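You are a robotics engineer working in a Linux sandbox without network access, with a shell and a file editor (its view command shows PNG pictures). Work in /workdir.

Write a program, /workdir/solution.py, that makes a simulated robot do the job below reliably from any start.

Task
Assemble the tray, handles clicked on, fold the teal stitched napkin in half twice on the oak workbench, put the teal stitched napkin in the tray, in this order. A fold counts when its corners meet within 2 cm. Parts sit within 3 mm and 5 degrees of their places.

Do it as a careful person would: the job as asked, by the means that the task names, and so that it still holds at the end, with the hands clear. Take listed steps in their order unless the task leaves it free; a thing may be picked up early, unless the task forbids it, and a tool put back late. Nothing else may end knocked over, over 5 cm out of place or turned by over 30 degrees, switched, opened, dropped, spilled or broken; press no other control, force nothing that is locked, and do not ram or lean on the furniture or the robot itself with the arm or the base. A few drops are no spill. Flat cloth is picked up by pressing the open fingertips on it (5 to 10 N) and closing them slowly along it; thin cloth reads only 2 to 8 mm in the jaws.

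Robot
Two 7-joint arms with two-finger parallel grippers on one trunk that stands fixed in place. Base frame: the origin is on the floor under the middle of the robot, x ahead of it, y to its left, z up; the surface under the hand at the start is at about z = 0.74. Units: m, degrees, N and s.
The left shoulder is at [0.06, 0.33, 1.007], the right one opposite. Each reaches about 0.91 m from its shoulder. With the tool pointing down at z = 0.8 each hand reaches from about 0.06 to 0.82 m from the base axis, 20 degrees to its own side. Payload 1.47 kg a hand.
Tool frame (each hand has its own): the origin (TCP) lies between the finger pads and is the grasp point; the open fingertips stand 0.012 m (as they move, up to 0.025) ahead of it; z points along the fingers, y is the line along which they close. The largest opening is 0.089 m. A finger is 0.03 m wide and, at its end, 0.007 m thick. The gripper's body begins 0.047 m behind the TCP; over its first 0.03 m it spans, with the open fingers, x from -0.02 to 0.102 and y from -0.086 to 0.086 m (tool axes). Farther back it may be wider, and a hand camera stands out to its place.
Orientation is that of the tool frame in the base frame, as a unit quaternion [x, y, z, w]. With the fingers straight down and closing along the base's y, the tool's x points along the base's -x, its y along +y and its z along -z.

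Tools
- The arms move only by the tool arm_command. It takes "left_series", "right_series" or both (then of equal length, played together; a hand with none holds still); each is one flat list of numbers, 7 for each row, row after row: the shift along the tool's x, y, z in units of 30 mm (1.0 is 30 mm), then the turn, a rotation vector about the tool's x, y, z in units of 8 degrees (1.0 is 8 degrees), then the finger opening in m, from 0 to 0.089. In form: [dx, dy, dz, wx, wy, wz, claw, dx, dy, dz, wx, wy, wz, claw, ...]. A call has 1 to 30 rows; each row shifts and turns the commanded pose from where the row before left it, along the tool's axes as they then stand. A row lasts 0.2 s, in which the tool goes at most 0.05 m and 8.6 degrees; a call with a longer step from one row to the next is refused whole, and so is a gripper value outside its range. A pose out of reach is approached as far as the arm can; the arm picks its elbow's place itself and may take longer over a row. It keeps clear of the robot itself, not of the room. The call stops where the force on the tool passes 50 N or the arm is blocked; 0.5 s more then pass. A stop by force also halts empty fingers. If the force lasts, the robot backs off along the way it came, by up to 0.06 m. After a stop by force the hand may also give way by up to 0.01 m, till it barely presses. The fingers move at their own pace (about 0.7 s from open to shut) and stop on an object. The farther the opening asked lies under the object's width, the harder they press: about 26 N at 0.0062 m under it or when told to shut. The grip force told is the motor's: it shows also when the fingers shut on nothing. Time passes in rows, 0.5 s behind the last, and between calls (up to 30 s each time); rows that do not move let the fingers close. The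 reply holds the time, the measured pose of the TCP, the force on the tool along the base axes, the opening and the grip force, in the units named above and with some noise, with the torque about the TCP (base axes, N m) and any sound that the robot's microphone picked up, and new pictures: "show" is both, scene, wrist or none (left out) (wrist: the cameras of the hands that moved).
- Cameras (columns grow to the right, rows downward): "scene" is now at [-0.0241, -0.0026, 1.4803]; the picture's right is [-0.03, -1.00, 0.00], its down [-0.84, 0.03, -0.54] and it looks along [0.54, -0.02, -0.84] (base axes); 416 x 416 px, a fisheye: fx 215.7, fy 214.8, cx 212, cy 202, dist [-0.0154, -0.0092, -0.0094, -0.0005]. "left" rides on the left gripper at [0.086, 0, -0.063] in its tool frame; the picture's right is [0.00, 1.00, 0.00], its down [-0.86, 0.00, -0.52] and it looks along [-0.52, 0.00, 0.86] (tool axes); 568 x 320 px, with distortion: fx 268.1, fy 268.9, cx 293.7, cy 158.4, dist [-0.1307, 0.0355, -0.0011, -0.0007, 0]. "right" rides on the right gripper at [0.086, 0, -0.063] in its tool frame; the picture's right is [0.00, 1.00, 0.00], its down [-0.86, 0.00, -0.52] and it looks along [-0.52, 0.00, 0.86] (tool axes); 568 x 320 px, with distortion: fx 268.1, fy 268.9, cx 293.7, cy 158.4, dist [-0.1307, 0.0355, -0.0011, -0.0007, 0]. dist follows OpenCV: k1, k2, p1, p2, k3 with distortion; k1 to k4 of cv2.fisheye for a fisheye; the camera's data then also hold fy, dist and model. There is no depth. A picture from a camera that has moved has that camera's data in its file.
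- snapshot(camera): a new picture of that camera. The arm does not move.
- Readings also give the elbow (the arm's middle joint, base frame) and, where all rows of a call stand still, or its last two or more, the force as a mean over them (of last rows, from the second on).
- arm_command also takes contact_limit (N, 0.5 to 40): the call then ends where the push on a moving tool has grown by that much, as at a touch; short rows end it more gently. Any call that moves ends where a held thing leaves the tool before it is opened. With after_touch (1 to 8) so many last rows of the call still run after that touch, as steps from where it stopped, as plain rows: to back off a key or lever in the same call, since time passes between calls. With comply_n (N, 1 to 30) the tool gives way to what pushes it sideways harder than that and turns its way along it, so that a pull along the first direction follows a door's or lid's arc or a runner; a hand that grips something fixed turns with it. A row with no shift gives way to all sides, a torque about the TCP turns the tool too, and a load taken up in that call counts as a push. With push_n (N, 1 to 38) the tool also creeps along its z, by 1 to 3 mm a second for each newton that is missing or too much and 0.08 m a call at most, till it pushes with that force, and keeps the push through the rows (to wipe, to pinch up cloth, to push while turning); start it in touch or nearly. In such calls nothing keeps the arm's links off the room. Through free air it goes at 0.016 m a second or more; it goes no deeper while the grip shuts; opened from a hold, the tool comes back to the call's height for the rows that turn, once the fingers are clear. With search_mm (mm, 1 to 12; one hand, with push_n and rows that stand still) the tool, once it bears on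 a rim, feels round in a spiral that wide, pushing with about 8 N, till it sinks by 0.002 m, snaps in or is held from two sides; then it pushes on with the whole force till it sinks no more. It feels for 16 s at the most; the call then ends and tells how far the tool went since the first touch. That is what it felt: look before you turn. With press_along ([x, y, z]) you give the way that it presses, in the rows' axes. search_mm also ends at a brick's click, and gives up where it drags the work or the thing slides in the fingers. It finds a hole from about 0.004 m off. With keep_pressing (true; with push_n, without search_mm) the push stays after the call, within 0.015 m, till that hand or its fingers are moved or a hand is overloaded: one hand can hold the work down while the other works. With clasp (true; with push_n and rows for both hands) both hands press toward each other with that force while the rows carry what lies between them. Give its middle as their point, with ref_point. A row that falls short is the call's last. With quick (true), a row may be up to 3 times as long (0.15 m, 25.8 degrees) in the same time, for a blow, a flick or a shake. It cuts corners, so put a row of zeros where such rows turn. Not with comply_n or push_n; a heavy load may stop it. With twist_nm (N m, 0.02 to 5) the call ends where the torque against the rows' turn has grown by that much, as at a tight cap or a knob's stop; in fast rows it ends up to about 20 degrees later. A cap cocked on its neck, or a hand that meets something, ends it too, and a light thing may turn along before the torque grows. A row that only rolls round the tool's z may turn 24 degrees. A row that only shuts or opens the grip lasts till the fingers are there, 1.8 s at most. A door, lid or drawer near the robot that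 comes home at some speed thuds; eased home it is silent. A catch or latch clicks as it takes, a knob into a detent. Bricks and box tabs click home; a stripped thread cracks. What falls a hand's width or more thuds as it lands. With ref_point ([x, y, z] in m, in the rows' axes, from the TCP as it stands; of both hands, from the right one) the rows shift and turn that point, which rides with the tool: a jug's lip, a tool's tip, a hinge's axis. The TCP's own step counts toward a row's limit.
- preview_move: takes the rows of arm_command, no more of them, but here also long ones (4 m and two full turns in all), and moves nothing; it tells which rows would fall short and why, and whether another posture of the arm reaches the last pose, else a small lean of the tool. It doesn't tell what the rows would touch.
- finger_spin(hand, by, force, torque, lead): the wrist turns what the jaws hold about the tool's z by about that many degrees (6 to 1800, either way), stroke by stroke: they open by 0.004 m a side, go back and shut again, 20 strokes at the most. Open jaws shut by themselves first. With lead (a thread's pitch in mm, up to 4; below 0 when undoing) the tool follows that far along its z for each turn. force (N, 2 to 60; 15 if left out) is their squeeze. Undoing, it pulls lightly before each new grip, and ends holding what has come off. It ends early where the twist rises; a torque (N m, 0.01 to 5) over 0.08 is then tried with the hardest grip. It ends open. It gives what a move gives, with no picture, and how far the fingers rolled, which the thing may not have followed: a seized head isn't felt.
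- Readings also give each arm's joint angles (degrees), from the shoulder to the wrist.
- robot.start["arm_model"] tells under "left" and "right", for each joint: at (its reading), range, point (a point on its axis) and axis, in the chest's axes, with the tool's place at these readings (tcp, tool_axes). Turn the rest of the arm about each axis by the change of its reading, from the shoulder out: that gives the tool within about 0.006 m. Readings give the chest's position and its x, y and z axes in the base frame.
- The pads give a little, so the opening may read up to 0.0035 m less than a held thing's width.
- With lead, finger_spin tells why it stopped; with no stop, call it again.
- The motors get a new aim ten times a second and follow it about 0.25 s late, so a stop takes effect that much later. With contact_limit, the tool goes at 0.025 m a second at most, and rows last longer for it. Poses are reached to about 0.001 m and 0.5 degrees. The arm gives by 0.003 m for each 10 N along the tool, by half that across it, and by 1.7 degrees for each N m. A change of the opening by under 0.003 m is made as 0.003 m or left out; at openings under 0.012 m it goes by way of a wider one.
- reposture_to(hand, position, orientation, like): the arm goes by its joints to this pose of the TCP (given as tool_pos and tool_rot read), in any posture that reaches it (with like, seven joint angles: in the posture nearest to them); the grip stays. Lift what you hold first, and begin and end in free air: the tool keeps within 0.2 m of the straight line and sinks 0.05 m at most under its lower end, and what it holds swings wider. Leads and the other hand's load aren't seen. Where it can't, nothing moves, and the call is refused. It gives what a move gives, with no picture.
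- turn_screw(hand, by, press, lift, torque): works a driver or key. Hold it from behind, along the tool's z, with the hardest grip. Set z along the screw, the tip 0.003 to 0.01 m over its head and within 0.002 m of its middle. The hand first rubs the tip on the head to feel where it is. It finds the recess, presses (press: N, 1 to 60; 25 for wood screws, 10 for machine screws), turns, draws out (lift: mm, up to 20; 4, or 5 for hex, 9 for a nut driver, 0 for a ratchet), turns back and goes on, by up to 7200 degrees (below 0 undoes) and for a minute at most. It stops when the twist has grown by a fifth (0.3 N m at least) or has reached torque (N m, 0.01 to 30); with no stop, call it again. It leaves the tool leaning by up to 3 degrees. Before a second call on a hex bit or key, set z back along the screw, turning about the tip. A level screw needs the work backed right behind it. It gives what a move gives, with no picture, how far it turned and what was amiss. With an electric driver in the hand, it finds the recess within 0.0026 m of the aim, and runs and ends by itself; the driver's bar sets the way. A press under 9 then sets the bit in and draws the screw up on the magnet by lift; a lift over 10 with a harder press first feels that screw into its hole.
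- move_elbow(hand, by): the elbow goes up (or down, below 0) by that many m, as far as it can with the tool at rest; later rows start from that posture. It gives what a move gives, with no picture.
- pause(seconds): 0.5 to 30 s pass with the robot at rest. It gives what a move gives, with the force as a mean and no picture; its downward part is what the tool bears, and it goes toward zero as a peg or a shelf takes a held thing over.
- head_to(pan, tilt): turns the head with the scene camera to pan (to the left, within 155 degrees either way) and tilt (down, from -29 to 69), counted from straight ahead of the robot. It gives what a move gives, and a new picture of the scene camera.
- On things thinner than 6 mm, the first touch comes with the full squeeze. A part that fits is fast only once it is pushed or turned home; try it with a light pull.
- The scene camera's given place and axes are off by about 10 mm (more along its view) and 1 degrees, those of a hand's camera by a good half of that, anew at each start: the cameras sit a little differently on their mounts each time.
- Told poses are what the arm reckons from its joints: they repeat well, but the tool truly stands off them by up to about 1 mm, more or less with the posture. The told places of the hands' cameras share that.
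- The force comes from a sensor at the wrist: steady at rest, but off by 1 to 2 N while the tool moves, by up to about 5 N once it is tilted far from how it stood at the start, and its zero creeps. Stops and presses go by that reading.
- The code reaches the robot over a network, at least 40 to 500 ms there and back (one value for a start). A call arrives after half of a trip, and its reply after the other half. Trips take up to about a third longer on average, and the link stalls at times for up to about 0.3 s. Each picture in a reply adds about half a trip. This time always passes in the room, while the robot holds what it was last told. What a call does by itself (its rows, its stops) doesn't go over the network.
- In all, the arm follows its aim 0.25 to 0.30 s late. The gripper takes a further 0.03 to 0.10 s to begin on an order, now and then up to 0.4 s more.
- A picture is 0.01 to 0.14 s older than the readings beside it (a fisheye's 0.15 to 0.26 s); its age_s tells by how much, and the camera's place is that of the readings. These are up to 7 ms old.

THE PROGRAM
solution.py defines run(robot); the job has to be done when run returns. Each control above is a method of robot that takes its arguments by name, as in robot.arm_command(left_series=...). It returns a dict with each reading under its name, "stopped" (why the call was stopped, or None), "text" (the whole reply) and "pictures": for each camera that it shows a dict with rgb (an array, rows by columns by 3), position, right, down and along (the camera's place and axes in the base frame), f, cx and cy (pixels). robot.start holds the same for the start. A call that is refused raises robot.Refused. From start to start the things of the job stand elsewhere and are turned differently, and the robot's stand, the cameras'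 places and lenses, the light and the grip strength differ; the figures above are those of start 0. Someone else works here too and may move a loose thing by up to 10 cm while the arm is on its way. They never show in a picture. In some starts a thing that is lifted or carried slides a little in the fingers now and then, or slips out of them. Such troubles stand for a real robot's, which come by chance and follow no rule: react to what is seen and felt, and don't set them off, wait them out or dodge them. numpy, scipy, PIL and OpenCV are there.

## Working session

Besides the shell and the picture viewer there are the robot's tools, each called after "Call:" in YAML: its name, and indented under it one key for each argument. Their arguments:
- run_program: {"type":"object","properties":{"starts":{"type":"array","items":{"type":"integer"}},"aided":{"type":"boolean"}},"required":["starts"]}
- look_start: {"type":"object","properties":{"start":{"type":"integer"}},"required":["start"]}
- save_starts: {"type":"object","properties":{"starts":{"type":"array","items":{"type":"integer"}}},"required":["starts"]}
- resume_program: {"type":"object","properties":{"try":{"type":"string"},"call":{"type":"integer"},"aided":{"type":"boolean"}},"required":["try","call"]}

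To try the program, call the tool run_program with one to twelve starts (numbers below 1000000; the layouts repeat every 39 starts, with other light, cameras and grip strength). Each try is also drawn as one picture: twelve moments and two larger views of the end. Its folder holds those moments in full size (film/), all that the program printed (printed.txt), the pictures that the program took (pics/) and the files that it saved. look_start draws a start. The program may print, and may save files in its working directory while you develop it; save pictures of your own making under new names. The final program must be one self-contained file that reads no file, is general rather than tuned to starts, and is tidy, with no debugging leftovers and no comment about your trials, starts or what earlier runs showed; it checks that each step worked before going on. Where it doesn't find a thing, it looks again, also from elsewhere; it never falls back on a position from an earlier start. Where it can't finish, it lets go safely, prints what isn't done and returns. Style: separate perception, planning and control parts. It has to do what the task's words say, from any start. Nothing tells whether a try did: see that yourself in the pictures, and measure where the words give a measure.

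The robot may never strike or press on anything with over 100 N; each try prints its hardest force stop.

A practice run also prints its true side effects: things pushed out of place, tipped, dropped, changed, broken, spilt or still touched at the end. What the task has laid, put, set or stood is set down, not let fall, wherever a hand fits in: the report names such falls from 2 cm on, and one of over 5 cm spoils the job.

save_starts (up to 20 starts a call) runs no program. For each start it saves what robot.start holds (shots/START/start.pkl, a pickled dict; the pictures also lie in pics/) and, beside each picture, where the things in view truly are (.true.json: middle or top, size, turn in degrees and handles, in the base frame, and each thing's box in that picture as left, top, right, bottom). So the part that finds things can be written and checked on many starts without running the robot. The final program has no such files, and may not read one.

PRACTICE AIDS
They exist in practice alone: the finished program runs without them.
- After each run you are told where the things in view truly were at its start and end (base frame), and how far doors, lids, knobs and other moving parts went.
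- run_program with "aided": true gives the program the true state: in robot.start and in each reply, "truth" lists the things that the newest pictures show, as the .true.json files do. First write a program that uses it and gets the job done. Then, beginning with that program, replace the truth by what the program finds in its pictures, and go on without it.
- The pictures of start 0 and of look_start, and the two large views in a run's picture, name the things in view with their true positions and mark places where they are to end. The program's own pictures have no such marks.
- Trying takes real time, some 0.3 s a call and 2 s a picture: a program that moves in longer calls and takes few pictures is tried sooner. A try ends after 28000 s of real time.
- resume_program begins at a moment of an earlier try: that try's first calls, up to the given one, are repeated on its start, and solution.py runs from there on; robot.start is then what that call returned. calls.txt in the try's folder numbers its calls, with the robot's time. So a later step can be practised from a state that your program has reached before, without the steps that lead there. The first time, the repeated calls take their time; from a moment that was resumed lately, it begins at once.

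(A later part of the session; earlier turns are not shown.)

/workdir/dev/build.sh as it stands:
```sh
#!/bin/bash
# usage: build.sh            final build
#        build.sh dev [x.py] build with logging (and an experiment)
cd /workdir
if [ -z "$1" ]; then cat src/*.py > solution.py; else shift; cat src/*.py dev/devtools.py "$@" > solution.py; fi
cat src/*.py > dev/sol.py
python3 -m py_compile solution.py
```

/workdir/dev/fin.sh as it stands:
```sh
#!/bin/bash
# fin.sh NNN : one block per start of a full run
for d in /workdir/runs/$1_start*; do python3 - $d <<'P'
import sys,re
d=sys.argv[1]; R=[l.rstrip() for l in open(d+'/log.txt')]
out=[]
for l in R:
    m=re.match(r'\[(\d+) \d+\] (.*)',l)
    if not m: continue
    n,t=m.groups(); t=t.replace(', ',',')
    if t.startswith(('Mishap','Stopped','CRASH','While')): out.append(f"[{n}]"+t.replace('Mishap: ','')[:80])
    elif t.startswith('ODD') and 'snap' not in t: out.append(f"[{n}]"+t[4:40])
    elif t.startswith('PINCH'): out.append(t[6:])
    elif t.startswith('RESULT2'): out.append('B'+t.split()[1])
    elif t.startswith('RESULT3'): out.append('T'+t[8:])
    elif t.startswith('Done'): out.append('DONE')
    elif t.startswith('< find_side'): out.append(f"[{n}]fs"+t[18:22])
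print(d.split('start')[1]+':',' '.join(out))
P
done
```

```bash
cd /workdir && dev/build.sh dev dev/x_f.py && cat dev/lg.sh && sed -n 1,401p src/30_find.py
```

```text
#!/bin/bash
# lg.sh run [from] [to] [width]
grep -v -E "joints allow a turn about the tool's z of\": \[[-0-9., ]*\]\}$|'taken': ''\}$" /workdir/runs/$1/log.txt | awk -v a=${2:-0} -v b=${3:-99999} '{n=substr($1,2)+0; if(substr($1,1,1)!="["||(n>=a&&n<=b)) print}' | sed 's/, /,/g; s/   \. arm_c / ./' | cut -c1-${4:-170}


# ======================================================================================
# Perception: the kit and its sides
# ======================================================================================
def best_match(view, image, centre, half, yaws, pattern, reach, step):
    """Where, within `half` of the centre, a flat pattern fits the image best; gives its score and frame."""
    seen, points = view.from_above(image, centre, half + reach, step)
    ticks = np.arange(-reach, reach + step / 2, step)
    grid = ticks[:, None, None] * X + ticks[None, :, None] * Y
    fits = []
    for yaw in yaws:
        scores = cv2.matchTemplate(seen, pattern(grid @ turn(Z, yaw)).astype(np.float32), cv2.TM_CCORR)
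        row, column = np.array(np.unravel_index(np.argmax(scores), scores.shape)) + len(ticks) // 2
        fits.append((scores.max(), Pose(points[row, column], turn(Z, yaw))))
    return max(fits, key=lambda fit: fit[0])


def spot_kit(view, centre, half, yaws):
    """A first estimate of the kit's frame from the blue board round the brown base, or None."""
    def pattern(points):
        off_board = Box(Pose(), *Kit.BOARD).distance(points + Z * 3 * MM)
        base = np.abs(points).max(-1) < 0.098
        bare, beyond = (off_board < 0) & ~base, (off_board >= 0) & (off_board < 0.04)
        return bare / bare.sum() - 0.5 * base / base.sum() - beyond / beyond.sum()

    _, blue, light = view.colours()
    board = ramp(blue, 0.08, 0.24) * ramp(light, -1.5, -1.0) * ramp(light, 0.55, 0.3)
    score, pose = best_match(view, board, at_level(centre, BENCH_LEVEL + 8 * MM), half, yaws, pattern, 0.42, 4 * MM)
    return pose.raised(-8 * MM) if score > 0.3 else None


def spot_grooves(view, guess, half):
    """The kit's frame as this view alone shows it, from the dark grooves of the base."""
    def pattern(points):
        x, y = np.abs(points[..., 0]), np.abs(points[..., 1])
        off = np.where(np.minimum(x, y) < 0.075, np.abs(np.maximum(x, y) - Kit.WALL_AT), 1.0)
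        floor, rim = off < 3 * MM, (off > 4 * MM) & (off < 10 * MM)
        return floor / floor.sum() - rim / rim.sum()

    size = int(14 * MM * view.pixels_per_metre(guess.p)) | 1
    dark = cv2.morphologyEx(view.logs[..., 0], cv2.MORPH_BLACKHAT, np.ones((size, size)))
    yaws = guess.yaw + np.arange(-7.5, 8, 1.5)
    return best_match(view, np.minimum(dark, 0.5), guess(Z * Kit.FLOOR), half, yaws, pattern, 0.105, MM)[1].raised(-Kit.FLOOR)


def groove_segments():
    for at, rim in itertools.product((-83, 83), (-1, 1)):
        yield (-76, at + 3.25 * rim, 14), (76, at + 3.25 * rim, 14), (0, -rim, 0)
        yield (at + 3.25 * rim, -76, 14), (at + 3.25 * rim, 76, 14), (-rim, 0, 0)


def rim_segments():
    """Where the blue board meets the bench, and the brown base the board."""
    for way in (-1, 1):
        yield (109.6 * way, -200, 6), (109.6 * way, 110, 6), (way, 0, 0), 1
        yield (97.6 * way, -76, 14), (97.6 * way, 76, 14), (way, 0, 0), -1
        yield (-76, 97.6 * way, 14), (76, 97.6 * way, 14), (0, way, 0), -1
    yield (-105, 114.6, 6), (105, 114.6, 6), (0, 1, 0), 1


def top_segments(kind):
    """The rim of a side's upper face."""
    if kind == "plain side":
        runs, ends = [(0, 34, 78.5, 34), (87.5, 34, 97, 34)], [(79.7, 1), (86.3, -1), (98, 1)]
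    else:
        runs, ends = [(0, 34, 21, 34), (24, 42, 34, 42), (60, 34, 97, 34)], [(98, 1)]
    for way in (-1, 1):
        for (x0, z0, x1, z1), rim in itertools.product(runs, (-1, 1)):
            yield (way * x0, 3 * rim, z0), (way * x1, 3 * rim, z1), (0, rim, 0)
        for x, out in ends:
            yield (way * x, -1.5, 34), (way * x, 1.5, 34), (way * out, 0, 0)
        if kind == "notched side":
            yield (way * 22.5, -1.5, 42), (way * 22.5, 1.5, 42), (-way, 0, 0)


def pad_segments(opening, rear=-14.7, tip=10.0):
    """The rims of the wide-open finger pads that stand out against the bench."""
    for y in (-opening / 2 / MM, opening / 2 / MM):
        yield (rear, y, -9), (rear, y, 6), (1, 0, 0)
        yield (-10, y, tip), (9, y, tip), (0, 0, -1)


GROOVES = Edges(groove_segments())
SIDE_TOPS = {kind: Edges(top_segments(kind)) for kind in ("plain side", "notched side")}


def calibrate(views, kit, doubt):
    """Find how the camera sits on its mount, together with the kit's frame, from the grooves and the open fingers.

    `doubt` tells how far off the kit's frame may be in x, y, z (mm) and yaw.
    """
    lens, solids, pads = views[0].lens, kit.uprights(), Edges(pad_segments(views[0].opening), 0.5 * MM)
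    scale, x = np.r_[[6 * MM] * 3, [0.012] * 3, np.array(doubt[:3]) * MM, np.radians(doubt[3])], np.zeros(10)

    def frame(x):
        return kit.pose.nudged(np.r_[x[6:9] * scale[6:9], 0.0, 0.0, x[9] * scale[9]])

    def misfit(x):
        error = x[:6] * scale[:6]
        return np.concatenate([edge_misfit(view, frame(x), match, error) for view, match in zip(views, grooves)]
                              + [edge_misfit(view, view.tool, match, error) for view, match in zip(views, fingers)])

    lens.error = np.zeros(6)
    guess = spot_grooves(views[0], kit.pose, 0.04)
    grooves, fingers = [GROOVES.match(view, spot_grooves(view, guess, 0.028), 6) for view in views], []
    x = least_squares(lambda x: np.r_[misfit(x) / 2, x], x, max_nfev=10).x
    for span in (8, 5, 3, 2, 1.5):
        lens.error = x[:6] * scale[:6]
        grooves = [GROOVES.match(view, frame(x), min(span, 5), solids) for view in views]
        fingers = [pads.match(view, view.tool, span + 2) for view in views]
        x = least_squares(lambda x: np.r_[softened(misfit(x), span / 3) / 0.5, x], x, max_nfev=8).x
    lens.error = x[:6] * scale[:6]
    return frame(x), (np.abs(misfit(x)) < 1.0).sum() / sum(match[3] for match in grooves + fingers)


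def free_bench(view, level):
    """Points of the bench, each with its distance from whatever is not bare bench."""
    red, blue, _ = view.colours()
    bare, points = view.from_above(np.hypot(red, blue) < 0.12, np.array([0.5, 0.0, level]), 0.6, 5 * MM)
    bare = cv2.medianBlur((bare > 0.5).astype(np.uint8), 3)
    return points.reshape(-1, 3), cv2.distanceTransform(bare, cv2.DIST_L2, 5).ravel() * 5 * MM


def fit_tray(views, kit, walls, radius):
    """The tray's frame from the rims of board and base, the free grooves and the walls that stand in the others."""
    to_kit = kit.pose.inv()
    segments = [(a, b, out) for a, b, out in groove_segments()
                if all(length(to_kit(side.pose.p) - np.add(a, b) * MM / 2) > 0.014 for side in kit.sides)]
    for wall in walls:
        place = to_kit @ wall.pose
        segments += [(place(np.array(a) * MM) / MM, place(np.array(b) * MM) / MM, place.R @ out)
                     for a, b, out in top_segments(wall.kind)]
    fixed = [box for part in kit.parts if not part.fitted for box in part.boxes()]

    def solids(pose):
        return fixed + [box for part in kit.parts if part.fitted for box in part.boxes(pose @ to_kit @ part.pose)]
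    edges = Edges([*segments, *rim_segments()])
    return edges.fit_near(views, kit.pose, (4, 4, 0.05, 0.01, 0.01, 2.5), solids, (radius, radius))


def shows_side(views, side, kit):
    """Whether the top of a side is seen where it is thought to be."""
    return SIDE_TOPS[side.kind].fit(views, side.pose, (1, 1, 1, 0.01, 0.5, 0.5), lambda _: kit.uprights(), (3, 2))[1] > 0.45


def fit_standing_side(views, side, kit):
    """The pose of a side that stands about where it is thought to, and the share of its edges that are found."""
    uprights, edges, doubt = kit.uprights(side), SIDE_TOPS[side.kind], (5, 4, 3, 0.01, 2, 3)

    def solids(pose):
        return uprights + side.boxes(pose)

    pose, share = edges.fit_near(views, side.pose.upright(), doubt, solids, (0.013, 0.013))
    if 0.4 < share < 0.92:
        pose, share = edges.fit_near(views, pose, doubt, solids, (0.05, 0.0), sure=0.92)
    floor = min(kit.level + np.array(Kit.LEVELS) * MM, key=lambda level: abs(level - MM - pose.p[2]))
    if pose.tilt < 0.8 and abs(floor - MM - pose.p[2]) < 2.5 * MM:
        standing = Pose(at_level(pose.p, floor), pose.upright().R)
        pose, _ = edges.fit(views, standing, (2, 2, 0.01, 0.01, 0.01, 1), solids, (3, 2))
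    return with_foot_in_groove(pose, kit), share


def with_foot_in_groove(pose, kit):
    """A side whose top is beside a groove, and too low for it to stand on the base, leans out of that groove."""
    foot = kit.pose.inv() @ pose
    across = foot.p @ foot.R[:, 1]
    lean = np.sign(across) * Kit.WALL_AT - across
    if length(foot.p[:2]) < 0.115 and foot.p[2] < Kit.FLOOR - 2 * MM and 3.5 * MM < abs(lean) < 0.017:
        return pose.turned(pose.R[:, 0], np.degrees(np.arcsin(lean / 0.034)), pose(Z * 0.034))
    return pose


def side_outline(kind):
    """Points round both faces of a side, and the direction of its edge at each."""
    if kind == "plain side":
        corners = [(0, 0), (98, 0), (98, 34), (86.3, 34), (86.3, 17), (79.7, 17), (79.7, 34), (0, 34)]
    else:
        corners = [(0, 0), (79.7, 0), (79.7, 17), (86.3, 17), (86.3, 0), (98, 0), (98, 34), (58, 34), (35, 42),
                   (22.5, 42), (22.5, 34), (0, 34)]
    points, along = [], []
    for (a, b), way, y in itertools.product(zip(corners, corners[1:]), (-1, 1), (-3, 3)):
        a, b = (np.array([way * x, y, z]) * MM for x, z in (a, b))
        count = int(np.ceil(length(b - a) / 0.021))
        points += [a + (b - a) * (k + 0.5) / count for k in range(count)]
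        along += [unit(b - a)] * count
    return np.array(points), np.array(along)


class EdgeField:
    """The edges (with their directions as doubled angles) and the pale wood in a view that nothing known accounts for."""

    def __init__(self, view, kit, without):
        self.view = view
        red, blue, light = view.colours()
        slopes = [cv2.Sobel(image, cv2.CV_32F, 1, 0) + 1j * cv2.Sobel(image, cv2.CV_32F, 0, 1)
                  for image in (cv2.GaussianBlur(channel, (0, 0), 0.7) for channel in (light, blue - red))]
        doubled = -sum(slope ** 2 for slope in slopes)
        self.raw = doubled / (np.abs(doubled) + 8 * np.median(np.abs(doubled)))
        self.known = grown((light > 0.25) & (blue > 0.2), 3)
        self.known[:3] = self.known[-3:] = self.known[:, :3] = self.known[:, -3:] = True
        for box in [*kit.uprights(without), *view.fingers]:
            self.known |= grown(view.silhouette(box), 3 if box in view.fingers else 1)
        foreign = np.maximum(ramp(red + blue, 0.06, 0.13), ramp(blue - red, 0.15, 0.3))
        on_board = ~grown(1 - view.silhouette(Box(kit.pose, *Kit.BOARD)), 2)
        self.wood = cv2.GaussianBlur(np.where(self.known, 0.0, on_board * (1 - foreign) - foreign), (0, 0), 1.0)
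        lines = [(a, b) for a, b, _ in groove_segments()] + [
            edge for (x, y0, y1, z) in ((110, -385, 115, 3), (98, -98, 98, 10), (103, -103, 103, 10))
            for edge in itertools.pairwise([(x, y0, z), (x, y1, z), (-x, y1, z), (-x, y0, z), (x, y0, z)])]
        drawn = np.zeros(self.known.shape, np.uint8)
        for a, b in lines:
            cv2.polylines(drawn, [np.round(view.project(kit.pose(np.linspace(a, b, 20) * MM))).astype(np.int32)], False, 1, 5)
        self.known |= drawn > 0
        self.smooth(1.0)

    def smooth(self, blur):
        free = np.where(self.known, 0, self.raw)
        self.field = cv2.GaussianBlur(free.real, (0, 0), blur) + 1j * cv2.GaussianBlur(free.imag, (0, 0), blur)

    def support(self, points, ahead):
        """How strongly the view shows an edge at each point, running towards the point ahead of it."""
        pixels = self.view.project(points)
        step = (self.view.project(ahead) - pixels) @ [1, 1j]
        return (self.at(self.field, pixels) * np.conj(step / (np.abs(step) + 1e-9)) ** 2).real

    def woodiness(self, points):
        """1 where the view shows pale wood in front of the board, -1 where it shows board or base, else 0."""
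        return self.at(self.wood, self.view.project(points))

    def at(self, image, pixels):
        column, row = np.moveaxis(np.clip(np.round(pixels), 0, [self.view.width - 1, self.view.height - 1]).astype(int), -1, 0)
        return image[row, column]

    def lines(self, count, level):
        """Random lines in space that would show as the view's straight edges: a point and a direction for each."""
        self.smooth(4.0)
        weights = np.abs(self.field).ravel().astype(float) ** 4 * np.abs(self.raw.ravel()) + 1e-15
        row, column = np.unravel_index(RANDOM.choice(len(weights), count, p=weights / weights.sum()), self.field.shape)
        angle, pixels = np.angle(self.field[row, column]) / 2, np.c_[column, row].astype(float)
        points = self.view.on_level(pixels, level + RANDOM.uniform(0.0, 0.065, count))
        across = np.cross(points - self.view.eye, self.view.rays(pixels + np.c_[np.cos(angle), np.sin(angle)]))
        pitch = RANDOM.normal(0.0, 0.12, count) * RANDOM.integers(0, 2, count)
        return points, unit(unit(np.cross(across, Z)) + pitch[:, None] * unit(np.cross(across, np.cross(across, Z))))


def find_side(views, side, kit):
    """The pose of a side that lies or leans in any way, and how well the views show it."""
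    fields, count = [EdgeField(view, kit, side) for view in views], 8000
    points, along = side_outline(side.kind)
    starts, ways = (np.concatenate(v) for v in zip(*(field.lines(count, kit.level) for field in fields)))
    level = unit(np.cross(Z, ways))
    rolls = Rotation.from_rotvec(RANDOM.uniform(-2.0, 2.0, (len(ways), 1)) * X).as_matrix()
    axes = np.stack([ways, level, np.cross(ways, level)], -1) @ rolls
    positions = starts - np.einsum("nij,nj->ni", axes, RANDOM.choice(points[np.abs(along[:, 0]) > 0.99], len(ways)))
    face = np.array(list(itertools.product((-93, -70, -45, -15, 15, 45, 70, 93), [0], (5, 29)))) * MM
    chosen = slice(None, None, 3)

    def score(positions, axes):
        here, ahead, inside = (placed(model, positions, axes) for model in (points[chosen], (points + MM * along)[chosen], face))
        sunk = np.maximum((kit.floor_under(inside) - inside[..., 2]).max(1), kit.level - MM - here[..., 2].min(1))
        shown = sum(field.support(here, ahead).mean(1) + 0.4 * field.woodiness(inside).mean(1) for field in fields)
        return shown / len(fields) - 20 * np.maximum(sunk, 0.0)

    for field in fields:
        field.smooth(2.5)
    poses = search_poses(score, positions, axes, np.array([12, 2, 2]) * MM, np.array([20, 1.5, 1.5]), rounds=4)[:20]
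    poses += [pose.turned(pose.R[:, 0], 180, pose(side.centre)) for pose in poses]
    chosen = slice(None)
    for field in fields:
        field.smooth(0.8)
    positions, axes = np.array([pose.p for pose in poses]), np.array([pose.R for pose in poses])
    best = search_poses(score, positions, axes, np.array([6, 2, 2]) * MM, np.array([12, 1, 1]), rounds=10)[0]
    return at_rest(side, best, kit), score(best.p[None], best.R[None])[0]


def at_rest(side, pose, kit):
    """The pose of a side made exact: flat on one level floor, or else rolled so that it lies as low as it can."""
    points, centre, face = pose(side.outline), pose(side.centre), pose.R[:, 1] * np.sign(pose.R[2, 1])
    floor = kit.floor_under(points).max()
    solids = [box for box in kit.solids(side) if box.distance(points).min() < 0.01]
    flat = pose.turned(np.cross(face, Z), angle_between(face, Z), centre)
    flat = flat.raised(floor + 3 * MM - flat.p[2])
    if (np.abs(points[:, 2] - floor - 3 * MM).max() < 6.5 * MM and kit.floor_under(centre) == floor
            and keeps_clear(flat(side.outline), solids, -2 * MM)):
        return flat
    changes = itertools.product(np.arange(-3.0, 3.1, 0.5), range(-14, 15, 2))
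    poses = (pose.turned(pose.R[:, 0], roll, centre).raised(rise * MM)
             for rise, roll in sorted(changes, key=lambda change: change[0] + 0.05 * abs(change[1])))
    return next((lower for lower in poses if keeps_clear(lower(side.outline), solids, -0.7 * MM)), kit.settled(side, pose))


# ======================================================================================
# Perception: the handles
# ======================================================================================
CLIP_CORNERS = np.array(list(itertools.product((-22, 22), (-5, 5), (0, 14)))) * MM
BAIL_LINE = np.array([(way * x, 0, z) for way in (-1, 1)
                      for x, z in [(17, 13), (17, 27), (16.2, 30), (14, 32.2), (11, 33)][::-way]]) * MM
BAIL_RADIUS = 2.5 * MM
HANDLE_POINTS = np.array([(x, y, z) for x in (-20, -10, 0, 10, 20) for y, z in ((-3, 2.5), (3, 2.5), (0, 12))]
                         + [(x, 0, z) for x in (-17, 17) for z in (18, 23, 28)]
                         + [(x, 0, 33) for x in (-12, -6, 0, 6, 12)]) * MM


def brass(view):
    """How yellow each pixel is, from 0 (no more than wood) to 1."""
    _, blue, light = view.colours()
    return ramp((1 - np.exp(blue)) / (0.35 + 0.5 * np.exp(-light)), 0.12, 0.30)


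def spot_handles(view, level):
    """Where the view shows patches of brass."""
    count, _, sizes, centres = cv2.connectedComponentsWithStats((brass(view) > 0.6).astype(np.uint8))
    spots = [(view.on_level(centres[k], level), sizes[k, cv2.CC_STAT_AREA]) for k in range(1, count)]
    return [point for point, area in sorted(spots, key=lambda spot: -spot[1])
            if area / view.pixels_per_metre(point) ** 2 > 70e-6 and 0.1 < point[0] < 1.1 and abs(point[1]) < 1.0]


def handle_cover(view, pose, pixels):
    """How much of each pixel a handle at this pose would fill."""
    corners = view.project(pose(CLIP_CORNERS))
    hull = corners[cv2.convexHull(corners.astype(np.float32), returnPoints=False)[:, 0]]
    sides = unit(np.roll(hull, -1, 0) - hull)
    normals = np.c_[sides[:, 1], -sides[:, 0]]
    normals *= np.sign(((hull - hull.mean(0)) * normals).sum(1))[:, None]
    outside = (pixels @ normals.T - (hull * normals).sum(1)).max(1)
    line, radius = view.project(pose(BAIL_LINE)), BAIL_RADIUS * view.pixels_per_metre(pose(Z * 0.025))
    for a, b in zip(line, line[1:]):
        t = np.clip((pixels - a) @ (b - a) / max((b - a) @ (b - a), 1e-9), 0.0, 1.0)
        outside = np.minimum(outside, length(pixels - a - t[:, None] * (b - a)) - radius)
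    return 0.5 - 0.5 * np.tanh(outside / 1.2)


class BrassPatch:
    """The brass that one view shows round a point, and where something else may hide it."""

    def __init__(self, view, centre, solids, others=(), radius=0.045):
        self.view, self.scale = view, view.pixels_per_metre(centre)
        self.stride = max(1, round(MM * self.scale))
        ticks = np.arange(-int(radius * self.scale), int(radius * self.scale) + 1, self.stride)
        grid = np.stack(np.meshgrid(ticks, ticks), -1) + np.round(view.project(centre))
        self.corner, inside = grid[0, 0], view.inside(grid, 0)
        shown = sample(brass(view), grid) * inside
        behind = view.eye + view.rays(grid) * (length(centre - view.eye) + 0.012)
        unsure = hidden_by([*solids, *view.fingers], view.eye, behind) | (sample(view.colours()[2], grid) < -1.5)
        unsure = grown(unsure, 1) & (shown < 0.6) | ~inside
        for other in others:
            unsure |= handle_cover(view, other, grid.reshape(-1, 2)).reshape(unsure.shape) > 0.1
        lit = (shown > 0.6) & ~unsure
        near = grown(lit, 5) & ~unsure
        self.lit, self.pixels, self.shown = grid[lit], grid[near], shown[near]
        self.samples = self.lit[::max(1, len(self.lit) // 24)]
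        self.map = np.pad(cv2.GaussianBlur(np.where(unsure, 0.45, shown), (0, 0), 1.3)[1:-1, 1:-1], 1)

    def agreement(self, points):
        """For each set of model points: how well it lies on the brass, and how much of the brass it explains."""
        pixels = (self.view.project(points) - self.corner).astype(np.float32)
        cells = np.clip(np.round(pixels / self.stride).astype(int), 0, len(self.map) - 1)
        samples = (self.samples - self.corner).astype(np.float32)
        squares = ((pixels ** 2).sum(-1)[..., None] - 2 * pixels @ samples.T).min(1) + (samples ** 2).sum(1)
        explained = ramp(np.sqrt(np.abs(squares)) / self.scale, 9 * MM, 3.5 * MM).sum(1) / max(len(samples), 1)
        return self.map[cells[..., 1], cells[..., 0]].mean(1) + explained

    def misfit(self, pose):
        return handle_cover(self.view, pose, self.pixels) - self.shown


def fit_handle(patches, guess, doubt=(8, 8, 8, 25, 25, 25)):
    """The pose near the guess whose outline fits the brass, and the share of the outline that is filled."""
    scale = np.r_[np.array(doubt[:3]) * MM, np.radians(doubt[3:])]
    x = least_squares(lambda x: np.concatenate([patch.misfit(guess.nudged(x * scale)) for patch in patches] + [x]),
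                      np.zeros(6), max_nfev=15, ftol=1e-3).x
    pose = guess.nudged(x * scale)
    cover = np.concatenate([handle_cover(patch.view, pose, patch.pixels) for patch in patches])
    shown = np.concatenate([patch.shown for patch in patches])
    return pose, np.minimum(cover, shown).sum() / max(cover.sum(), 100.0), np.sum((cover - shown) ** 2)


def find_handle(views, centre, kit, others=(), without=None):
    """The pose of a handle that lies in any way near the centre, or None."""
    solids = [box for box in kit.uprights(without) if not any(box.distance(o.p) < 0.03 for o in others)]
    patches = [BrassPatch(view, centre, solids, others) for view in views]
    richest = max(patches, key=lambda patch: len(patch.lit))
    if len(richest.lit) < 40:
        return None
    count = 20000
    axes = Rotation.random(count, random_state=RANDOM).as_matrix()
    seen = richest.view.on_level(RANDOM.choice(richest.lit, count), centre[2] + RANDOM.uniform(-0.012, 0.018, count))
    positions = seen - np.einsum("nij,nj->ni", axes, RANDOM.choice(HANDLE_POINTS, count))

    def score(positions, axes):
        points = placed(HANDLE_POINTS, positions, axes)
        sunk = np.maximum(kit.level - points[..., 2].min(1), 0.0)
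        return sum(patch.agreement(points) for patch in patches) / len(patches) - 30 * sunk

    choices = []
    for pose in search_poses(score, positions, axes, 3 * MM, 12.0):
        if len(choices) < 4 and all(angle_between(pose.R[:, 2], other.R[:, 2]) > 25
                                    or abs(pose.R[:, 0] @ other.R[:, 0]) < 0.9 for other in choices):
            choices.append(pose)
    pose, share, _ = min((fit_handle(patches, choice) for choice in choices), key=lambda fit: fit[2])
    return pose if share > 0.75 else None
```

Call:
run_program:
  starts: [418,426]
  aided: true

```text
start 418: the program ran to its end; ended at 966 s after 544 calls; force stops 0; side effects: none; picture: runs/062_start418/film.png
truly, at the start (base frame, m): notched tray side middle [0.688, -0.22, 0.767], turned 0.0 degrees; plain tray side middle [0.688, -0.266, 0.763], turned 0.0 degrees; notched tray side middle [0.688, -0.312, 0.767], turned 0.0 degrees; plain tray side middle [0.688, -0.358, 0.763], turned 0.0 degrees; brass handle middle [0.774, -0.397, 0.75], turned 38.0 degrees; brass handle middle [0.612, -0.443, 0.75], turned -71.0 degrees; teal stitched napkin middle [0.705, 0.242, 0.741], its own corners [[0.85, 0.137, 0.741], [0.813, 0.378, 0.742], [0.568, 0.343, 0.741], [0.606, 0.101, 0.743]], 100% lying open; oak workbench top [0.698, -0.39, 0.74], turned -90.0 degrees; tray top [0.688, -0.075, 0.754], turned -90.0 degrees; napkin tray middle [0.688, -0.075, 0.75], turned -90.0 degrees
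truly, at the end (base frame, m): notched tray side middle [0.69, 0.008, 0.771], turned 0.0 degrees; plain tray side middle [0.773, -0.075, 0.767], turned 90.0 degrees; notched tray side middle [0.69, -0.158, 0.771], turned 0.0 degrees; plain tray side middle [0.606, -0.075, 0.767], turned 90.0 degrees; teal stitched napkin middle [0.705, 0.242, 0.741], its own corners [[0.85, 0.137, 0.741], [0.813, 0.378, 0.742], [0.568, 0.343, 0.741], [0.606, 0.101, 0.743]], 100% lying open; oak workbench top [0.698, -0.39, 0.74], turned -90.0 degrees; tray top [0.689, -0.075, 0.754], turned -90.0 degrees; tray parts board middle [0.689, -0.21, 0.751], turned -90.0 degrees

start 426: the program ran to its end; ended at 1421 s after 813 calls; force stops 0; side effects: none; picture: runs/062_start426/film.png
truly, at the start (base frame, m): notched tray side middle [0.588, -0.27, 0.767], turned 0.0 degrees; plain tray side middle [0.588, -0.316, 0.763], turned 0.0 degrees; notched tray side middle [0.588, -0.362, 0.767], turned 0.0 degrees; plain tray side middle [0.588, -0.408, 0.763], turned 0.0 degrees; brass handle middle [0.712, -0.358, 0.747], turned -102.0 degrees; brass handle middle [0.465, -0.475, 0.748], turned -129.0 degrees; teal stitched napkin middle [0.587, 0.179, 0.741], its own corners [[0.743, 0.091, 0.741], [0.679, 0.327, 0.742], [0.44, 0.265, 0.741], [0.504, 0.029, 0.743]], 100% lying open; oak workbench top [0.598, -0.44, 0.74], turned -90.0 degrees; tray top [0.588, -0.125, 0.754], turned -90.0 degrees; tray parts board middle [0.588, -0.26, 0.751], turned -90.0 degrees; napkin tray middle [0.588, -0.125, 0.75], turned -90.0 degrees
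truly, at the end (base frame, m): notched tray side middle [0.59, -0.041, 0.771], turned 0.0 degrees; plain tray side middle [0.673, -0.124, 0.767], turned -90.0 degrees; notched tray side middle [0.59, -0.207, 0.771], turned 0.0 degrees; plain tray side middle [0.507, -0.124, 0.767], turned 90.0 degrees; teal stitched napkin middle [0.594, -0.128, 0.758], its own corners [[0.539, -0.191, 0.755], [0.536, -0.182, 0.764], [0.538, -0.192, 0.759], [0.534, -0.184, 0.758]], 27% lying open; oak workbench top [0.598, -0.44, 0.74], turned -90.0 degrees; tray top [0.59, -0.124, 0.754], turned -90.0 degrees; tray parts board middle [0.589, -0.259, 0.751], turned -90.0 degrees; reel stand leaflet middle [0.856, 0.68, 1.133], turned -90.0 degrees; sample book leaflet middle [0.856, 0.68, 0.833], turned -90.0 degrees
```

```bash
cd /workdir && dev/fin.sh 062; grep -E "< (find_handle|plan_loose|plan_drag|plan_fitting)" runs/062_start418/log.txt | sed 's/, /,/g' | cut -c1-170 | head -30
```

```text
418: [12]the tray's base was not made out. [22]the tray's base was not made out. [34]the tray's base was not made out. [44]the tray's base was not made out. [72]the tray's base was not made out. [90]the left hand did not make out the tray's base. [279]a handle did not stay in its place. [357]a handle did not stay in its place. [435]a handle did not stay in its place. [525]a handle did not stay in its place. [539]there is no room to get at a handle. [543]there is no room to get at a handle. [543]Stopped: there is no room to get at a handle. Not done: clicking the handles on,
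426: [38]a plain side slipped out of the fingers. [52]fs1.18 [58]fs1.21 [73]fs1.05 [79]fs1.05 [96]fs0.97 [102]fs0.98 [117]fs1.01 [123]fs1.04 [138]fs0.92 [144]fs0.94 [161]fs0.95 [167]fs0.95 [172]a plain side did not stay in its place. [182]fs0.93 [188]fs0.95 [203]fs0.97 [209]fs1.00 [226]fs0.93 [232]fs0.93 [247]fs0.97 [253]fs1.00 [270]fs1.07 [276]fs1.08 [291]fs0.95 [297]fs0.97 [302]a plain side did not stay in its place. [312]fs0.94 [318]fs0.94 [335]fs0.95 [341]fs0.95 [356]fs0.93 [362]fs0.96 [377]fs1.00 [383]fs1.04 [400]fs1.01 [406]fs1.02 [421]fs1.18 [427]fs1.20 [447]a plain side did not stay in its place. [562]the fingers missed a handle. [571]the fingers missed a handle. [599]a handle slipped out of the fingers. w4.8 2.4/0.00 B11 T13 [[0,6,8],[2,-5,3],[3,-4,-1],[-2,4,2]] z32 at [4,-4] w [7.2] DONE
[104 199] < find_handle [762.6,-383.4,752.8] yaw -140.7 tilt 100.0 err [-0.3,-0.1,-0.3] true yaw 38.0 tilt 97 (1.3s)
[108 204] < find_handle [629.2,-437.8,754.0] yaw -71.6 tilt 102.8 err [0.6,-0.4,0.1] true yaw -71.0 tilt 97 (1.2s)
[112 209] < plan_fitting plain side tip [-0.1,0.0,20.1] lean 32 tilt 3 spare 17 roll -7 82 goal [768.7,-88.5,791.1] (0.1s)
[133 241] < plan_fitting plain side tip [0.0,0.0,12.2] lean 0 tilt 0 spare 122 roll 3 65 goal [605.5,-75.8,786.5] (0.2s)
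[156 274] < plan_fitting notched side tip [-0.0,0.0,14.3] lean 8 tilt 0 spare 43 roll -10 -30 goal [685.0,7.8,788.8] (0.1s)
[186 330] < plan_fitting notched side tip [0.0,0.0,12.2] lean 0 tilt 0 spare 72 roll -2 -15 goal [688.8,-158.5,786.9] (0.1s)
[209 368] < find_handle [762.9,-383.7,753.3] yaw 39.2 tilt 102.7 err [-0.2,-0.4,-0.6] true yaw 38.0 tilt 97 (1.4s)
[209 368] < plan_fitting None (0.0s)
[209 368] < plan_loose_grasp None (1.5s)
[209 368] < plan_drag [769.7,-394.2,783.9] [ 0.07 -0.01 -1.  ] [18.8,6.8,0.0] (1.1s)
[218 387] < find_handle [762.7,-383.6,751.7] yaw 38.6 tilt 99.6 err [-0.2,-0.4,-1.3] true yaw 38.0 tilt 97 (1.7s)
[222 392] < find_handle [763.1,-383.7,752.1] yaw 38.8 tilt 100.5 err [0.1,-0.5,-1.2] true yaw 38.0 tilt 97 (1.5s)
[222 392] < plan_fitting None (0.0s)
[222 392] < plan_loose_grasp None (1.5s)
[222 392] < plan_drag [770.0,-394.3,782.9] [ 0.07 -0.01 -1.  ] [18.8,6.8,0.0] (1.2s)
[231 410] < find_handle [764.0,-383.4,752.1] yaw 38.5 tilt 100.5 err [0.1,-0.2,-1.1] true yaw 38.0 tilt 97 (1.4s)
[235 416] < find_handle [764.3,-383.2,751.7] yaw -141.2 tilt 100.1 err [0.3,-0.0,-1.4] true yaw 38.0 tilt 97 (1.5s)
[235 416] < plan_fitting None (0.0s)
[235 416] < plan_loose_grasp None (1.5s)
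[235 416] < plan_drag [771.2,-393.8,782.5] [ 0.07 -0.01 -1.  ] [18.8,6.8,0.0] (1.1s)
[244 434] < find_handle [764.3,-383.3,751.6] yaw -141.2 tilt 99.5 err [-0.6,-0.1,-1.4] true yaw 38.0 tilt 97 (1.1s)
[248 440] < find_handle [764.4,-383.1,752.1] yaw 38.9 tilt 100.8 err [-0.6,0.0,-1.2] true yaw 38.0 tilt 97 (1.2s)
[248 440] < plan_fitting None (0.0s)
[248 440] < plan_loose_grasp None (1.4s)
[248 440] < plan_drag [771.3,-393.8,782.9] [ 0.07 -0.01 -1.  ] [18.8,6.8,0.0] (1.0s)
[257 456] < find_handle [764.3,-383.1,751.7] yaw 38.6 tilt 99.3 err [-0.6,0.0,-1.2] true yaw 38.0 tilt 97 (1.3s)
[261 461] < find_handle [764.8,-382.9,751.6] yaw -141.4 tilt 100.7 err [-0.3,0.2,-1.8] true yaw 38.0 tilt 97 (1.3s)
[261 461] < plan_fitting None (0.0s)
[261 461] < plan_loose_grasp None (1.3s)
[261 461] < plan_drag [771.6,-393.5,782.3] [ 0.07 -0.01 -1.  ] [18.8,6.8,0.0] (1.0s)
```

View /workdir/runs/061_start426/film.png

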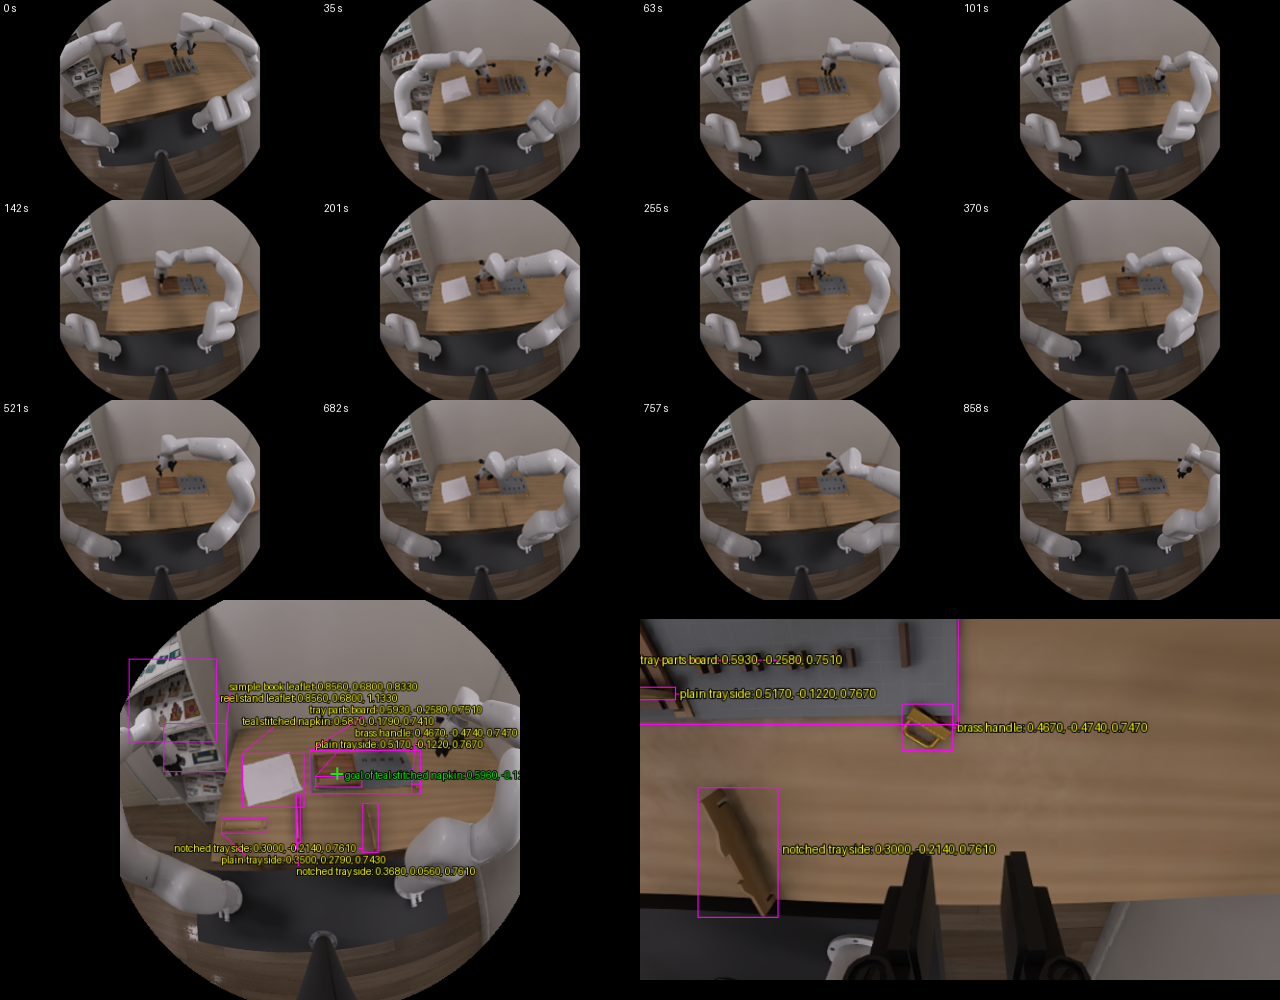

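```bash
cd /workdir && grep -E "< calibrate" runs/062_start418/log.txt | sed 's/, /,/g' | cut -c1-170; cat src/20_camera.py; for d in runs/05[4-9]_start* runs/060_*; do grep -E "< calibrate" $d/log.txt | grep -o "share [0-9.]*" | tr -d 'share\n'; echo -n " |"; done
```

```text
[12 23] < calibrate [11.8,29.6,-5.0] [ 5.34 -0.4  -2.46] share 0.47 err [-0.9,-1.9,1.6] true yaw -90.0 tilt 0 yaw 2.83 (0.9s)
[22 42] < calibrate [11.7,29.5,-4.7] [ 5.39 -0.35 -2.48] share 0.47 err [-0.9,-1.7,1.3] true yaw -90.0 tilt 0 yaw 2.64 (0.9s)
[34 64] < calibrate [12.4,29.5,-4.6] [ 5.43 -0.55 -2.21] share 0.45 err [-0.8,-1.5,1.6] true yaw -90.0 tilt 0 yaw 2.64 (0.9s)
[44 84] < calibrate [12.2,30.2,-5.5] [ 5.46 -0.48 -2.34] share 0.45 err [-0.9,-1.7,2.1] true yaw -90.0 tilt 0 yaw 2.65 (0.9s)
[56 105] < calibrate [6.1,3.1,-11.1] [-0.27  0.18  0.34] share 1.00 err [-0.1,-0.4,0.2] true yaw -90.0 tilt 0 yaw 0.07 (0.8s)
[62 122] < calibrate [16.7,15.7,13.8] [ 2.01 -4.59  0.42] share 0.44 err [0.9,-1.8,0.0] true yaw -90.0 tilt 0 yaw 0.37 (0.6s)
[72 139] < calibrate [11.3,28.9,-4.8] [ 5.26 -0.25 -2.66] share 0.49 err [-1.0,-1.8,1.2] true yaw -90.0 tilt 0 yaw 2.99 (0.8s)
[80 156] < calibrate [17.7,62.5,30.2] [13.54 -8.57 -4.46] share 0.22 err [12.7,-9.5,-0.1] true yaw -90.0 tilt 0 yaw -0.02 (0.6s)
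[90 172] < calibrate [5.9,3.1,-11.2] [-0.25  0.21  0.31] share 0.99 err [-0.2,-0.5,0.3] true yaw -90.0 tilt 0 yaw 0.11 (0.9s)
[98 192] < calibrate [11.2,11.6,6.1] [ 1.42 -3.    0.23] share 0.53 err [1.0,-4.0,0.2] true yaw -90.0 tilt 0 yaw 0.23 (0.7s)


# ======================================================================================
# Perception: cameras and general fitting
# ======================================================================================
class Lens:
    """What is learnt about one camera: how it sits on its mount and how it renders the bench."""

    def __init__(self):
        self.error = np.zeros(6)
        self.bench_colour = None


class View:
    """One picture, with the mapping between its pixels and the base frame."""

    def __init__(self, picture, lens, opening=None):
        self.lens, self.data, self.opening = lens, picture, opening
        u, _, vt = np.linalg.svd(np.array([picture["right"], picture["down"], picture["along"]]).T)
        self.told = Pose(picture["position"], u @ vt)
        self.tool = self.told @ CAMERA_SEAT.inv()
        self.fingers = [] if opening is None else finger_boxes(self.tool, opening)
        self.rgb = picture["rgb"].astype(np.float32)
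        self.height, self.width = self.rgb.shape[:2]
        self.wood = cv2.GaussianBlur(self.rgb @ np.float32([0.5, 0.5, 0.0]), (0, 0), 0.6)
        self.logs = np.log(cv2.GaussianBlur(self.rgb, (0, 0), 0.7) + 3.0)
        self.coolness = 50 * (self.logs[..., 2] - self.logs[..., 0])
        if lens.bench_colour is None:
            self.learn_bench_colour()

    def learn_bench_colour(self):
        """The bench is the commonest warm colour on the level where it stands."""
        grid = np.mgrid[0.3:0.95:0.01, -0.8:0.6:0.01].reshape(2, -1).T
        pixels = self.project(np.c_[grid, np.full(len(grid), BENCH_LEVEL)])
        column, row = pixels[self.inside(pixels)].astype(int).T
        colours = self.logs[row, column]
        colours = colours[colours[:, 1] > np.percentile(colours[:, 1], 30)]
        tints = np.diff(colours, axis=1)
        support = (length(tints[:, None] - tints[None, ::5]) < 0.05).sum(1) * (tints.sum(1) < -0.15)
        self.lens.bench_colour = np.median(colours[length(tints - tints[np.argmax(support)]) < 0.05], axis=0)

    def colours(self):
        """Redness, blueness and brightness of each pixel, as log ratios to the bench's."""
        red, green, blue = np.moveaxis(self.logs - self.lens.bench_colour, -1, 0)
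        return red - green, blue - green, green

    def pose(self, error=None):
        return self.told.nudged(self.lens.error if error is None else error)

    @property
    def eye(self):
        return self.pose().p

    def _to_pixels(self, q):
        d = self.data
        k = d["dist"]
        depth = np.maximum(q[..., 2], 1e-3)
        x, y = q[..., 0] / depth, q[..., 1] / depth
        r2 = x * x + y * y
        if d["model"] == "fisheye":
            r = np.sqrt(r2) + 1e-12
            t = np.arctan(r)
            scale = t * (1 + k[0] * t ** 2 + k[1] * t ** 4 + k[2] * t ** 6 + k[3] * t ** 8) / r
            u, v = x * scale, y * scale
        else:
            bounded = np.minimum(r2, 3.0)
            scale = 1 + bounded * (k[0] + bounded * (k[1] + bounded * k[4]))
            u = x * scale + 2 * k[2] * x * y + k[3] * (r2 + 2 * x * x)
            v = y * scale + k[2] * (r2 + 2 * y * y) + 2 * k[3] * x * y
        return np.stack([u * d["f"] + d["cx"], v * d["fy"] + d["cy"]], -1)

    def project(self, points, error=None):
        return self._to_pixels(self.pose(error).inv()(points))

    def rays(self, pixels):
        """Directions (base frame) in which the camera sees these pixels."""
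        pixels = np.asarray(pixels, float)
        q = np.zeros(pixels.shape[:-1] + (3,)) + Z
        for _ in range(20):
            q[..., :2] += (pixels - self._to_pixels(q)) / self.data["f"]
        return unit(q @ self.pose().R.T)

    def on_level(self, pixels, z):
        rays = self.rays(pixels)
        return self.eye + rays * ((z - self.eye[2]) / np.minimum(rays[..., 2], -1e-3))[..., None]

    def pixels_per_metre(self, point):
        return self.data["f"] / max(self.pose().inv()(point)[2], 0.02)

    def inside(self, pixels, border=2):
        return ((pixels[..., 0] > border) & (pixels[..., 0] < self.width - 1 - border)
                & (pixels[..., 1] > border) & (pixels[..., 1] < self.height - 1 - border))

    def sees(self, points, solids=()):
        return self.inside(self.project(points), 4) & ~hidden_by([*solids, *self.fingers], self.eye, points)

    def silhouette(self, box):
        mask, points = np.zeros((self.height, self.width), np.uint8), box.skin(0.05)
        pixels = self.project(points[self.pose().inv()(points)[:, 2] > 0.01])
        if len(pixels):
            cv2.fillConvexPoly(mask, cv2.convexHull(np.round(pixels).astype(np.int32)), 1)
        return mask

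    def from_above(self, image, centre, half, step, blank=0.0):
        """The image as it would look from straight above: rows along x, columns along y."""
        ticks = np.arange(-half, half + step / 2, step)
        points = centre + ticks[:, None, None] * X + ticks[None, :, None] * Y
        pixels = self.project(points).astype(np.float32)
        flat = cv2.remap(image.astype(np.float32), pixels[..., 0], pixels[..., 1], cv2.INTER_LINEAR)
        return np.where(self.sees(points), flat, np.float32(blank)), points


def sample(image, pixels):
    return map_coordinates(image, [pixels[..., 1], pixels[..., 0]], order=1, mode="nearest")


def ramp(values, zero, one):
    return np.clip((values - zero) / (one - zero), 0.0, 1.0)


def grown(mask, pixels):
    return cv2.dilate(mask.astype(np.uint8), np.ones((2 * pixels + 1,) * 2)) > 0


def softened(residuals, scale):
    """Residuals whose squares grow slowly beyond `scale`, so that false matches count little."""
    return np.sign(residuals) * scale * np.sqrt(np.log1p((residuals / scale) ** 2))


class Edges:
    """Points on a thing's edges, with each edge's direction and the way off its face.

    A segment is the rim of a bright face, or with a fourth entry, of a face that is cooler (1) or
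    warmer (-1) in colour than what lies behind it.
    """

    def __init__(self, segments, spacing=4 * MM):
        points, along, outward, tints = [], [], [], []
        for a, b, out, *tint in segments:
            a, b = np.array(a) * MM, np.array(b) * MM
            count = max(3, int(round(length(b - a) / spacing)) + 1)
            points += list(np.linspace(a, b, count))
            along += [unit(b - a)] * count
            outward += [out] * count
            tints += (tint or [0]) * count
        self.points, self.along, self.outward, self.tints = (np.array(v, float) for v in (points, along, outward, tints))

    def match(self, view, pose, span, solids=()):
        """Look across each visible edge for the step in brightness or colour.

        Gives the matched model points, the picture's normals there, the pixels found and
        how many points were looked for.
        """
        on_skyline = ((pose.inv()(view.eye) - self.points) * self.outward).sum(1) < 0.01
        keep = view.sees(pose(self.points + 0.5 * MM * self.outward), solids) & (on_skyline | (self.tints == 0))
        world = pose(self.points[keep])
        pixels = view.project(world)
        tangent = view.project(world + 1e-4 * self.along[keep] @ pose.R.T) - pixels
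        normal = unit(np.c_[-tangent[:, 1], tangent[:, 0]])
        away = view.project(world + 1e-4 * self.outward[keep] @ pose.R.T) - pixels
        normal *= np.sign((away * normal).sum(1))[:, None]
        offsets = np.arange(-span - 1.0, span + 1.01, 0.25)
        line = pixels[:, None] + offsets[None, :, None] * normal[:, None]
        beside = np.c_[normal[:, 1], -normal[:, 0]][:, None]
        wood, coolness = (sum(sample(image, line + k * beside) for k in (-1, 0, 1)) / 3 for image in (view.wood, view.coolness))
        profile = np.where(self.tints[keep, None], self.tints[keep, None] * coolness, wood)
        drop, offsets = profile[:, :-6] - profile[:, 6:], offsets[3:-3]
        best = np.clip(np.argmax(drop * np.exp(-0.35 * (offsets / span) ** 2), axis=1), 1, len(offsets) - 2)
        rows = np.arange(len(best))
        a, b, c = drop[rows, best - 1], drop[rows, best], drop[rows, best + 1]
        found = offsets[best] + 0.25 * np.clip(0.5 * (a - c) / np.minimum(a - 2 * b + c, -1e-6), -1, 1)
        good = (b > 3.0) & (np.abs(found) < span)
        return self.points[keep][good], normal[good], (pixels + found[:, None] * normal)[good], len(rows)

    def fit(self, views, guess, doubt, solids=lambda pose: (), spans=(9, 5, 2.5, 2)):
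        """The pose near the guess whose edges fit the views, and the share of edges that are found.

        `doubt` tells how far off the guess may be, along and about its own axes.
        """
        scale, x = np.r_[np.array(doubt[:3]) * MM, np.radians(doubt[3:])], np.zeros(6)
        for span in spans:
            pose = guess.nudged(x * scale)
            matches = [self.match(view, pose, span, solids(pose)) for view in views]

            def misfit(x):
                return np.concatenate([edge_misfit(view, guess.nudged(x * scale), match)
                                       for view, match in zip(views, matches)])
            x = least_squares(lambda x: np.r_[softened(misfit(x), span / 4) / 0.5, x], x, max_nfev=8).x
        return guess.nudged(x * scale), (np.abs(misfit(x)) < 1.0).sum() / max(sum(m[3] for m in matches), 20)

    def fit_near(self, views, guess, doubt, solids, radii, sure=0.78, spacing=6 * MM):
        """The best fit from starts round the guess, along its x and y, the nearest first, up to one that is sure."""
        ticks = [np.arange(-(radius // spacing), radius // spacing + 1) * spacing for radius in radii]
        best, best_share = guess, 0.0
        for x, y in sorted(itertools.product(*ticks), key=length):
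            pose, share = self.fit(views, guess @ Pose([x, y, 0.0]), doubt, solids)
            if share > best_share + 0.05:
                best, best_share = pose, share
            if best_share > sure:
                break
        return best, best_share


def edge_misfit(view, pose, match, error=None):
    points, normal, pixels, _ = match
    return ((view.project(pose(points), error) - pixels) * normal).sum(1)


def placed(points, positions, axes):
    """Model points as they lie under each of many poses."""
    return np.einsum("nij,kj->nki", axes, points, optimize=True) + positions[:, None]


def search_poses(score, positions, axes, shift, angle, keep=60, rounds=8, brood=30):
    """Improve the best of many random poses by ever smaller random steps; best first."""
    scores = np.concatenate([score(positions[k:k + 4000], axes[k:k + 4000]) for k in range(0, len(axes), 4000)])
    for size in 0.75 ** np.arange(rounds):
        best = np.argsort(-scores)[:keep]
        positions, axes = np.repeat(positions[best], brood, 0), np.repeat(axes[best], brood, 0)
        steps = RANDOM.normal(size=(len(axes), 6)) * size * (np.arange(len(axes)) % brood > 0)[:, None]
        positions = positions + np.einsum("nij,nj->ni", axes, steps[:, :3] * shift)
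        axes = axes @ Rotation.from_rotvec(steps[:, 3:] * angle, degrees=True).as_matrix()
        scores = score(positions, axes)
        winners = scores.reshape(-1, brood).argmax(1) + brood * np.arange(len(best))
        positions, axes, scores = positions[winners], axes[winners], scores[winners]
    return [Pose(positions[k], axes[k]) for k in np.argsort(-scores)]
 0.98 1.00 | 0.98 0.99 | 1.00 1.00 | 1.00 1.00 | 0.99 1.00 | 1.00 1.00 | 1.00 1.00 | 1.00 1.00 | 1.00 1.00 | 1.00 1.00 | 0.22 0.41 0.40 0.42 | 0.99 1.00 | 0.98 1.00 | 0.98 0.99 | 1.00 1.00 | 1.00 1.00 | 1.00 1.00 | 1.00 1.00 | 1.00 1.00 | 1.00 1.00 | 1.00 1.00 | 1.00 1.00 | 0.99 0.99 | 0.99 1.00 | 0.98 1.00 | 0.98 0.99 | 1.00 1.00 | 0.99 1.00 | 0.99 1.00 | 1.00 1.00 | 1.00 1.00 | 1.00 1.00 | 1.00 1.00 | 1.00 1.00 | 0.99 0.99 | 0.99 1.00 | 0.98 0.99 | 0.99 1.00 | 1.00 0.99 | 1.00 1.00 | 1.00 1.00 | 1.00 1.00 | 1.00 1.00 | 0.99 0.99 | 1.00 0.99 | 0.96 0.98 | 1.00 1.00 | 0.99 1.00 | 1.00 1.00 | 1.00 1.00 | 1.00 1.00 | 1.00 1.00 | 1.00 1.00 | 0.99 1.00 | 1.00 1.00 | 0.99 0.99 | 0.99 1.00 | 1.00 0.99 | 1.00 1.00 | 1.00 1.00 | 1.00 0.99 | 0.99 1.00 | 1.00 0.99 | 0.96 0.97 | 1.00 0.99 | 1.00 1.00 | 1.00 0.99 | 0.96 0.97 |
```

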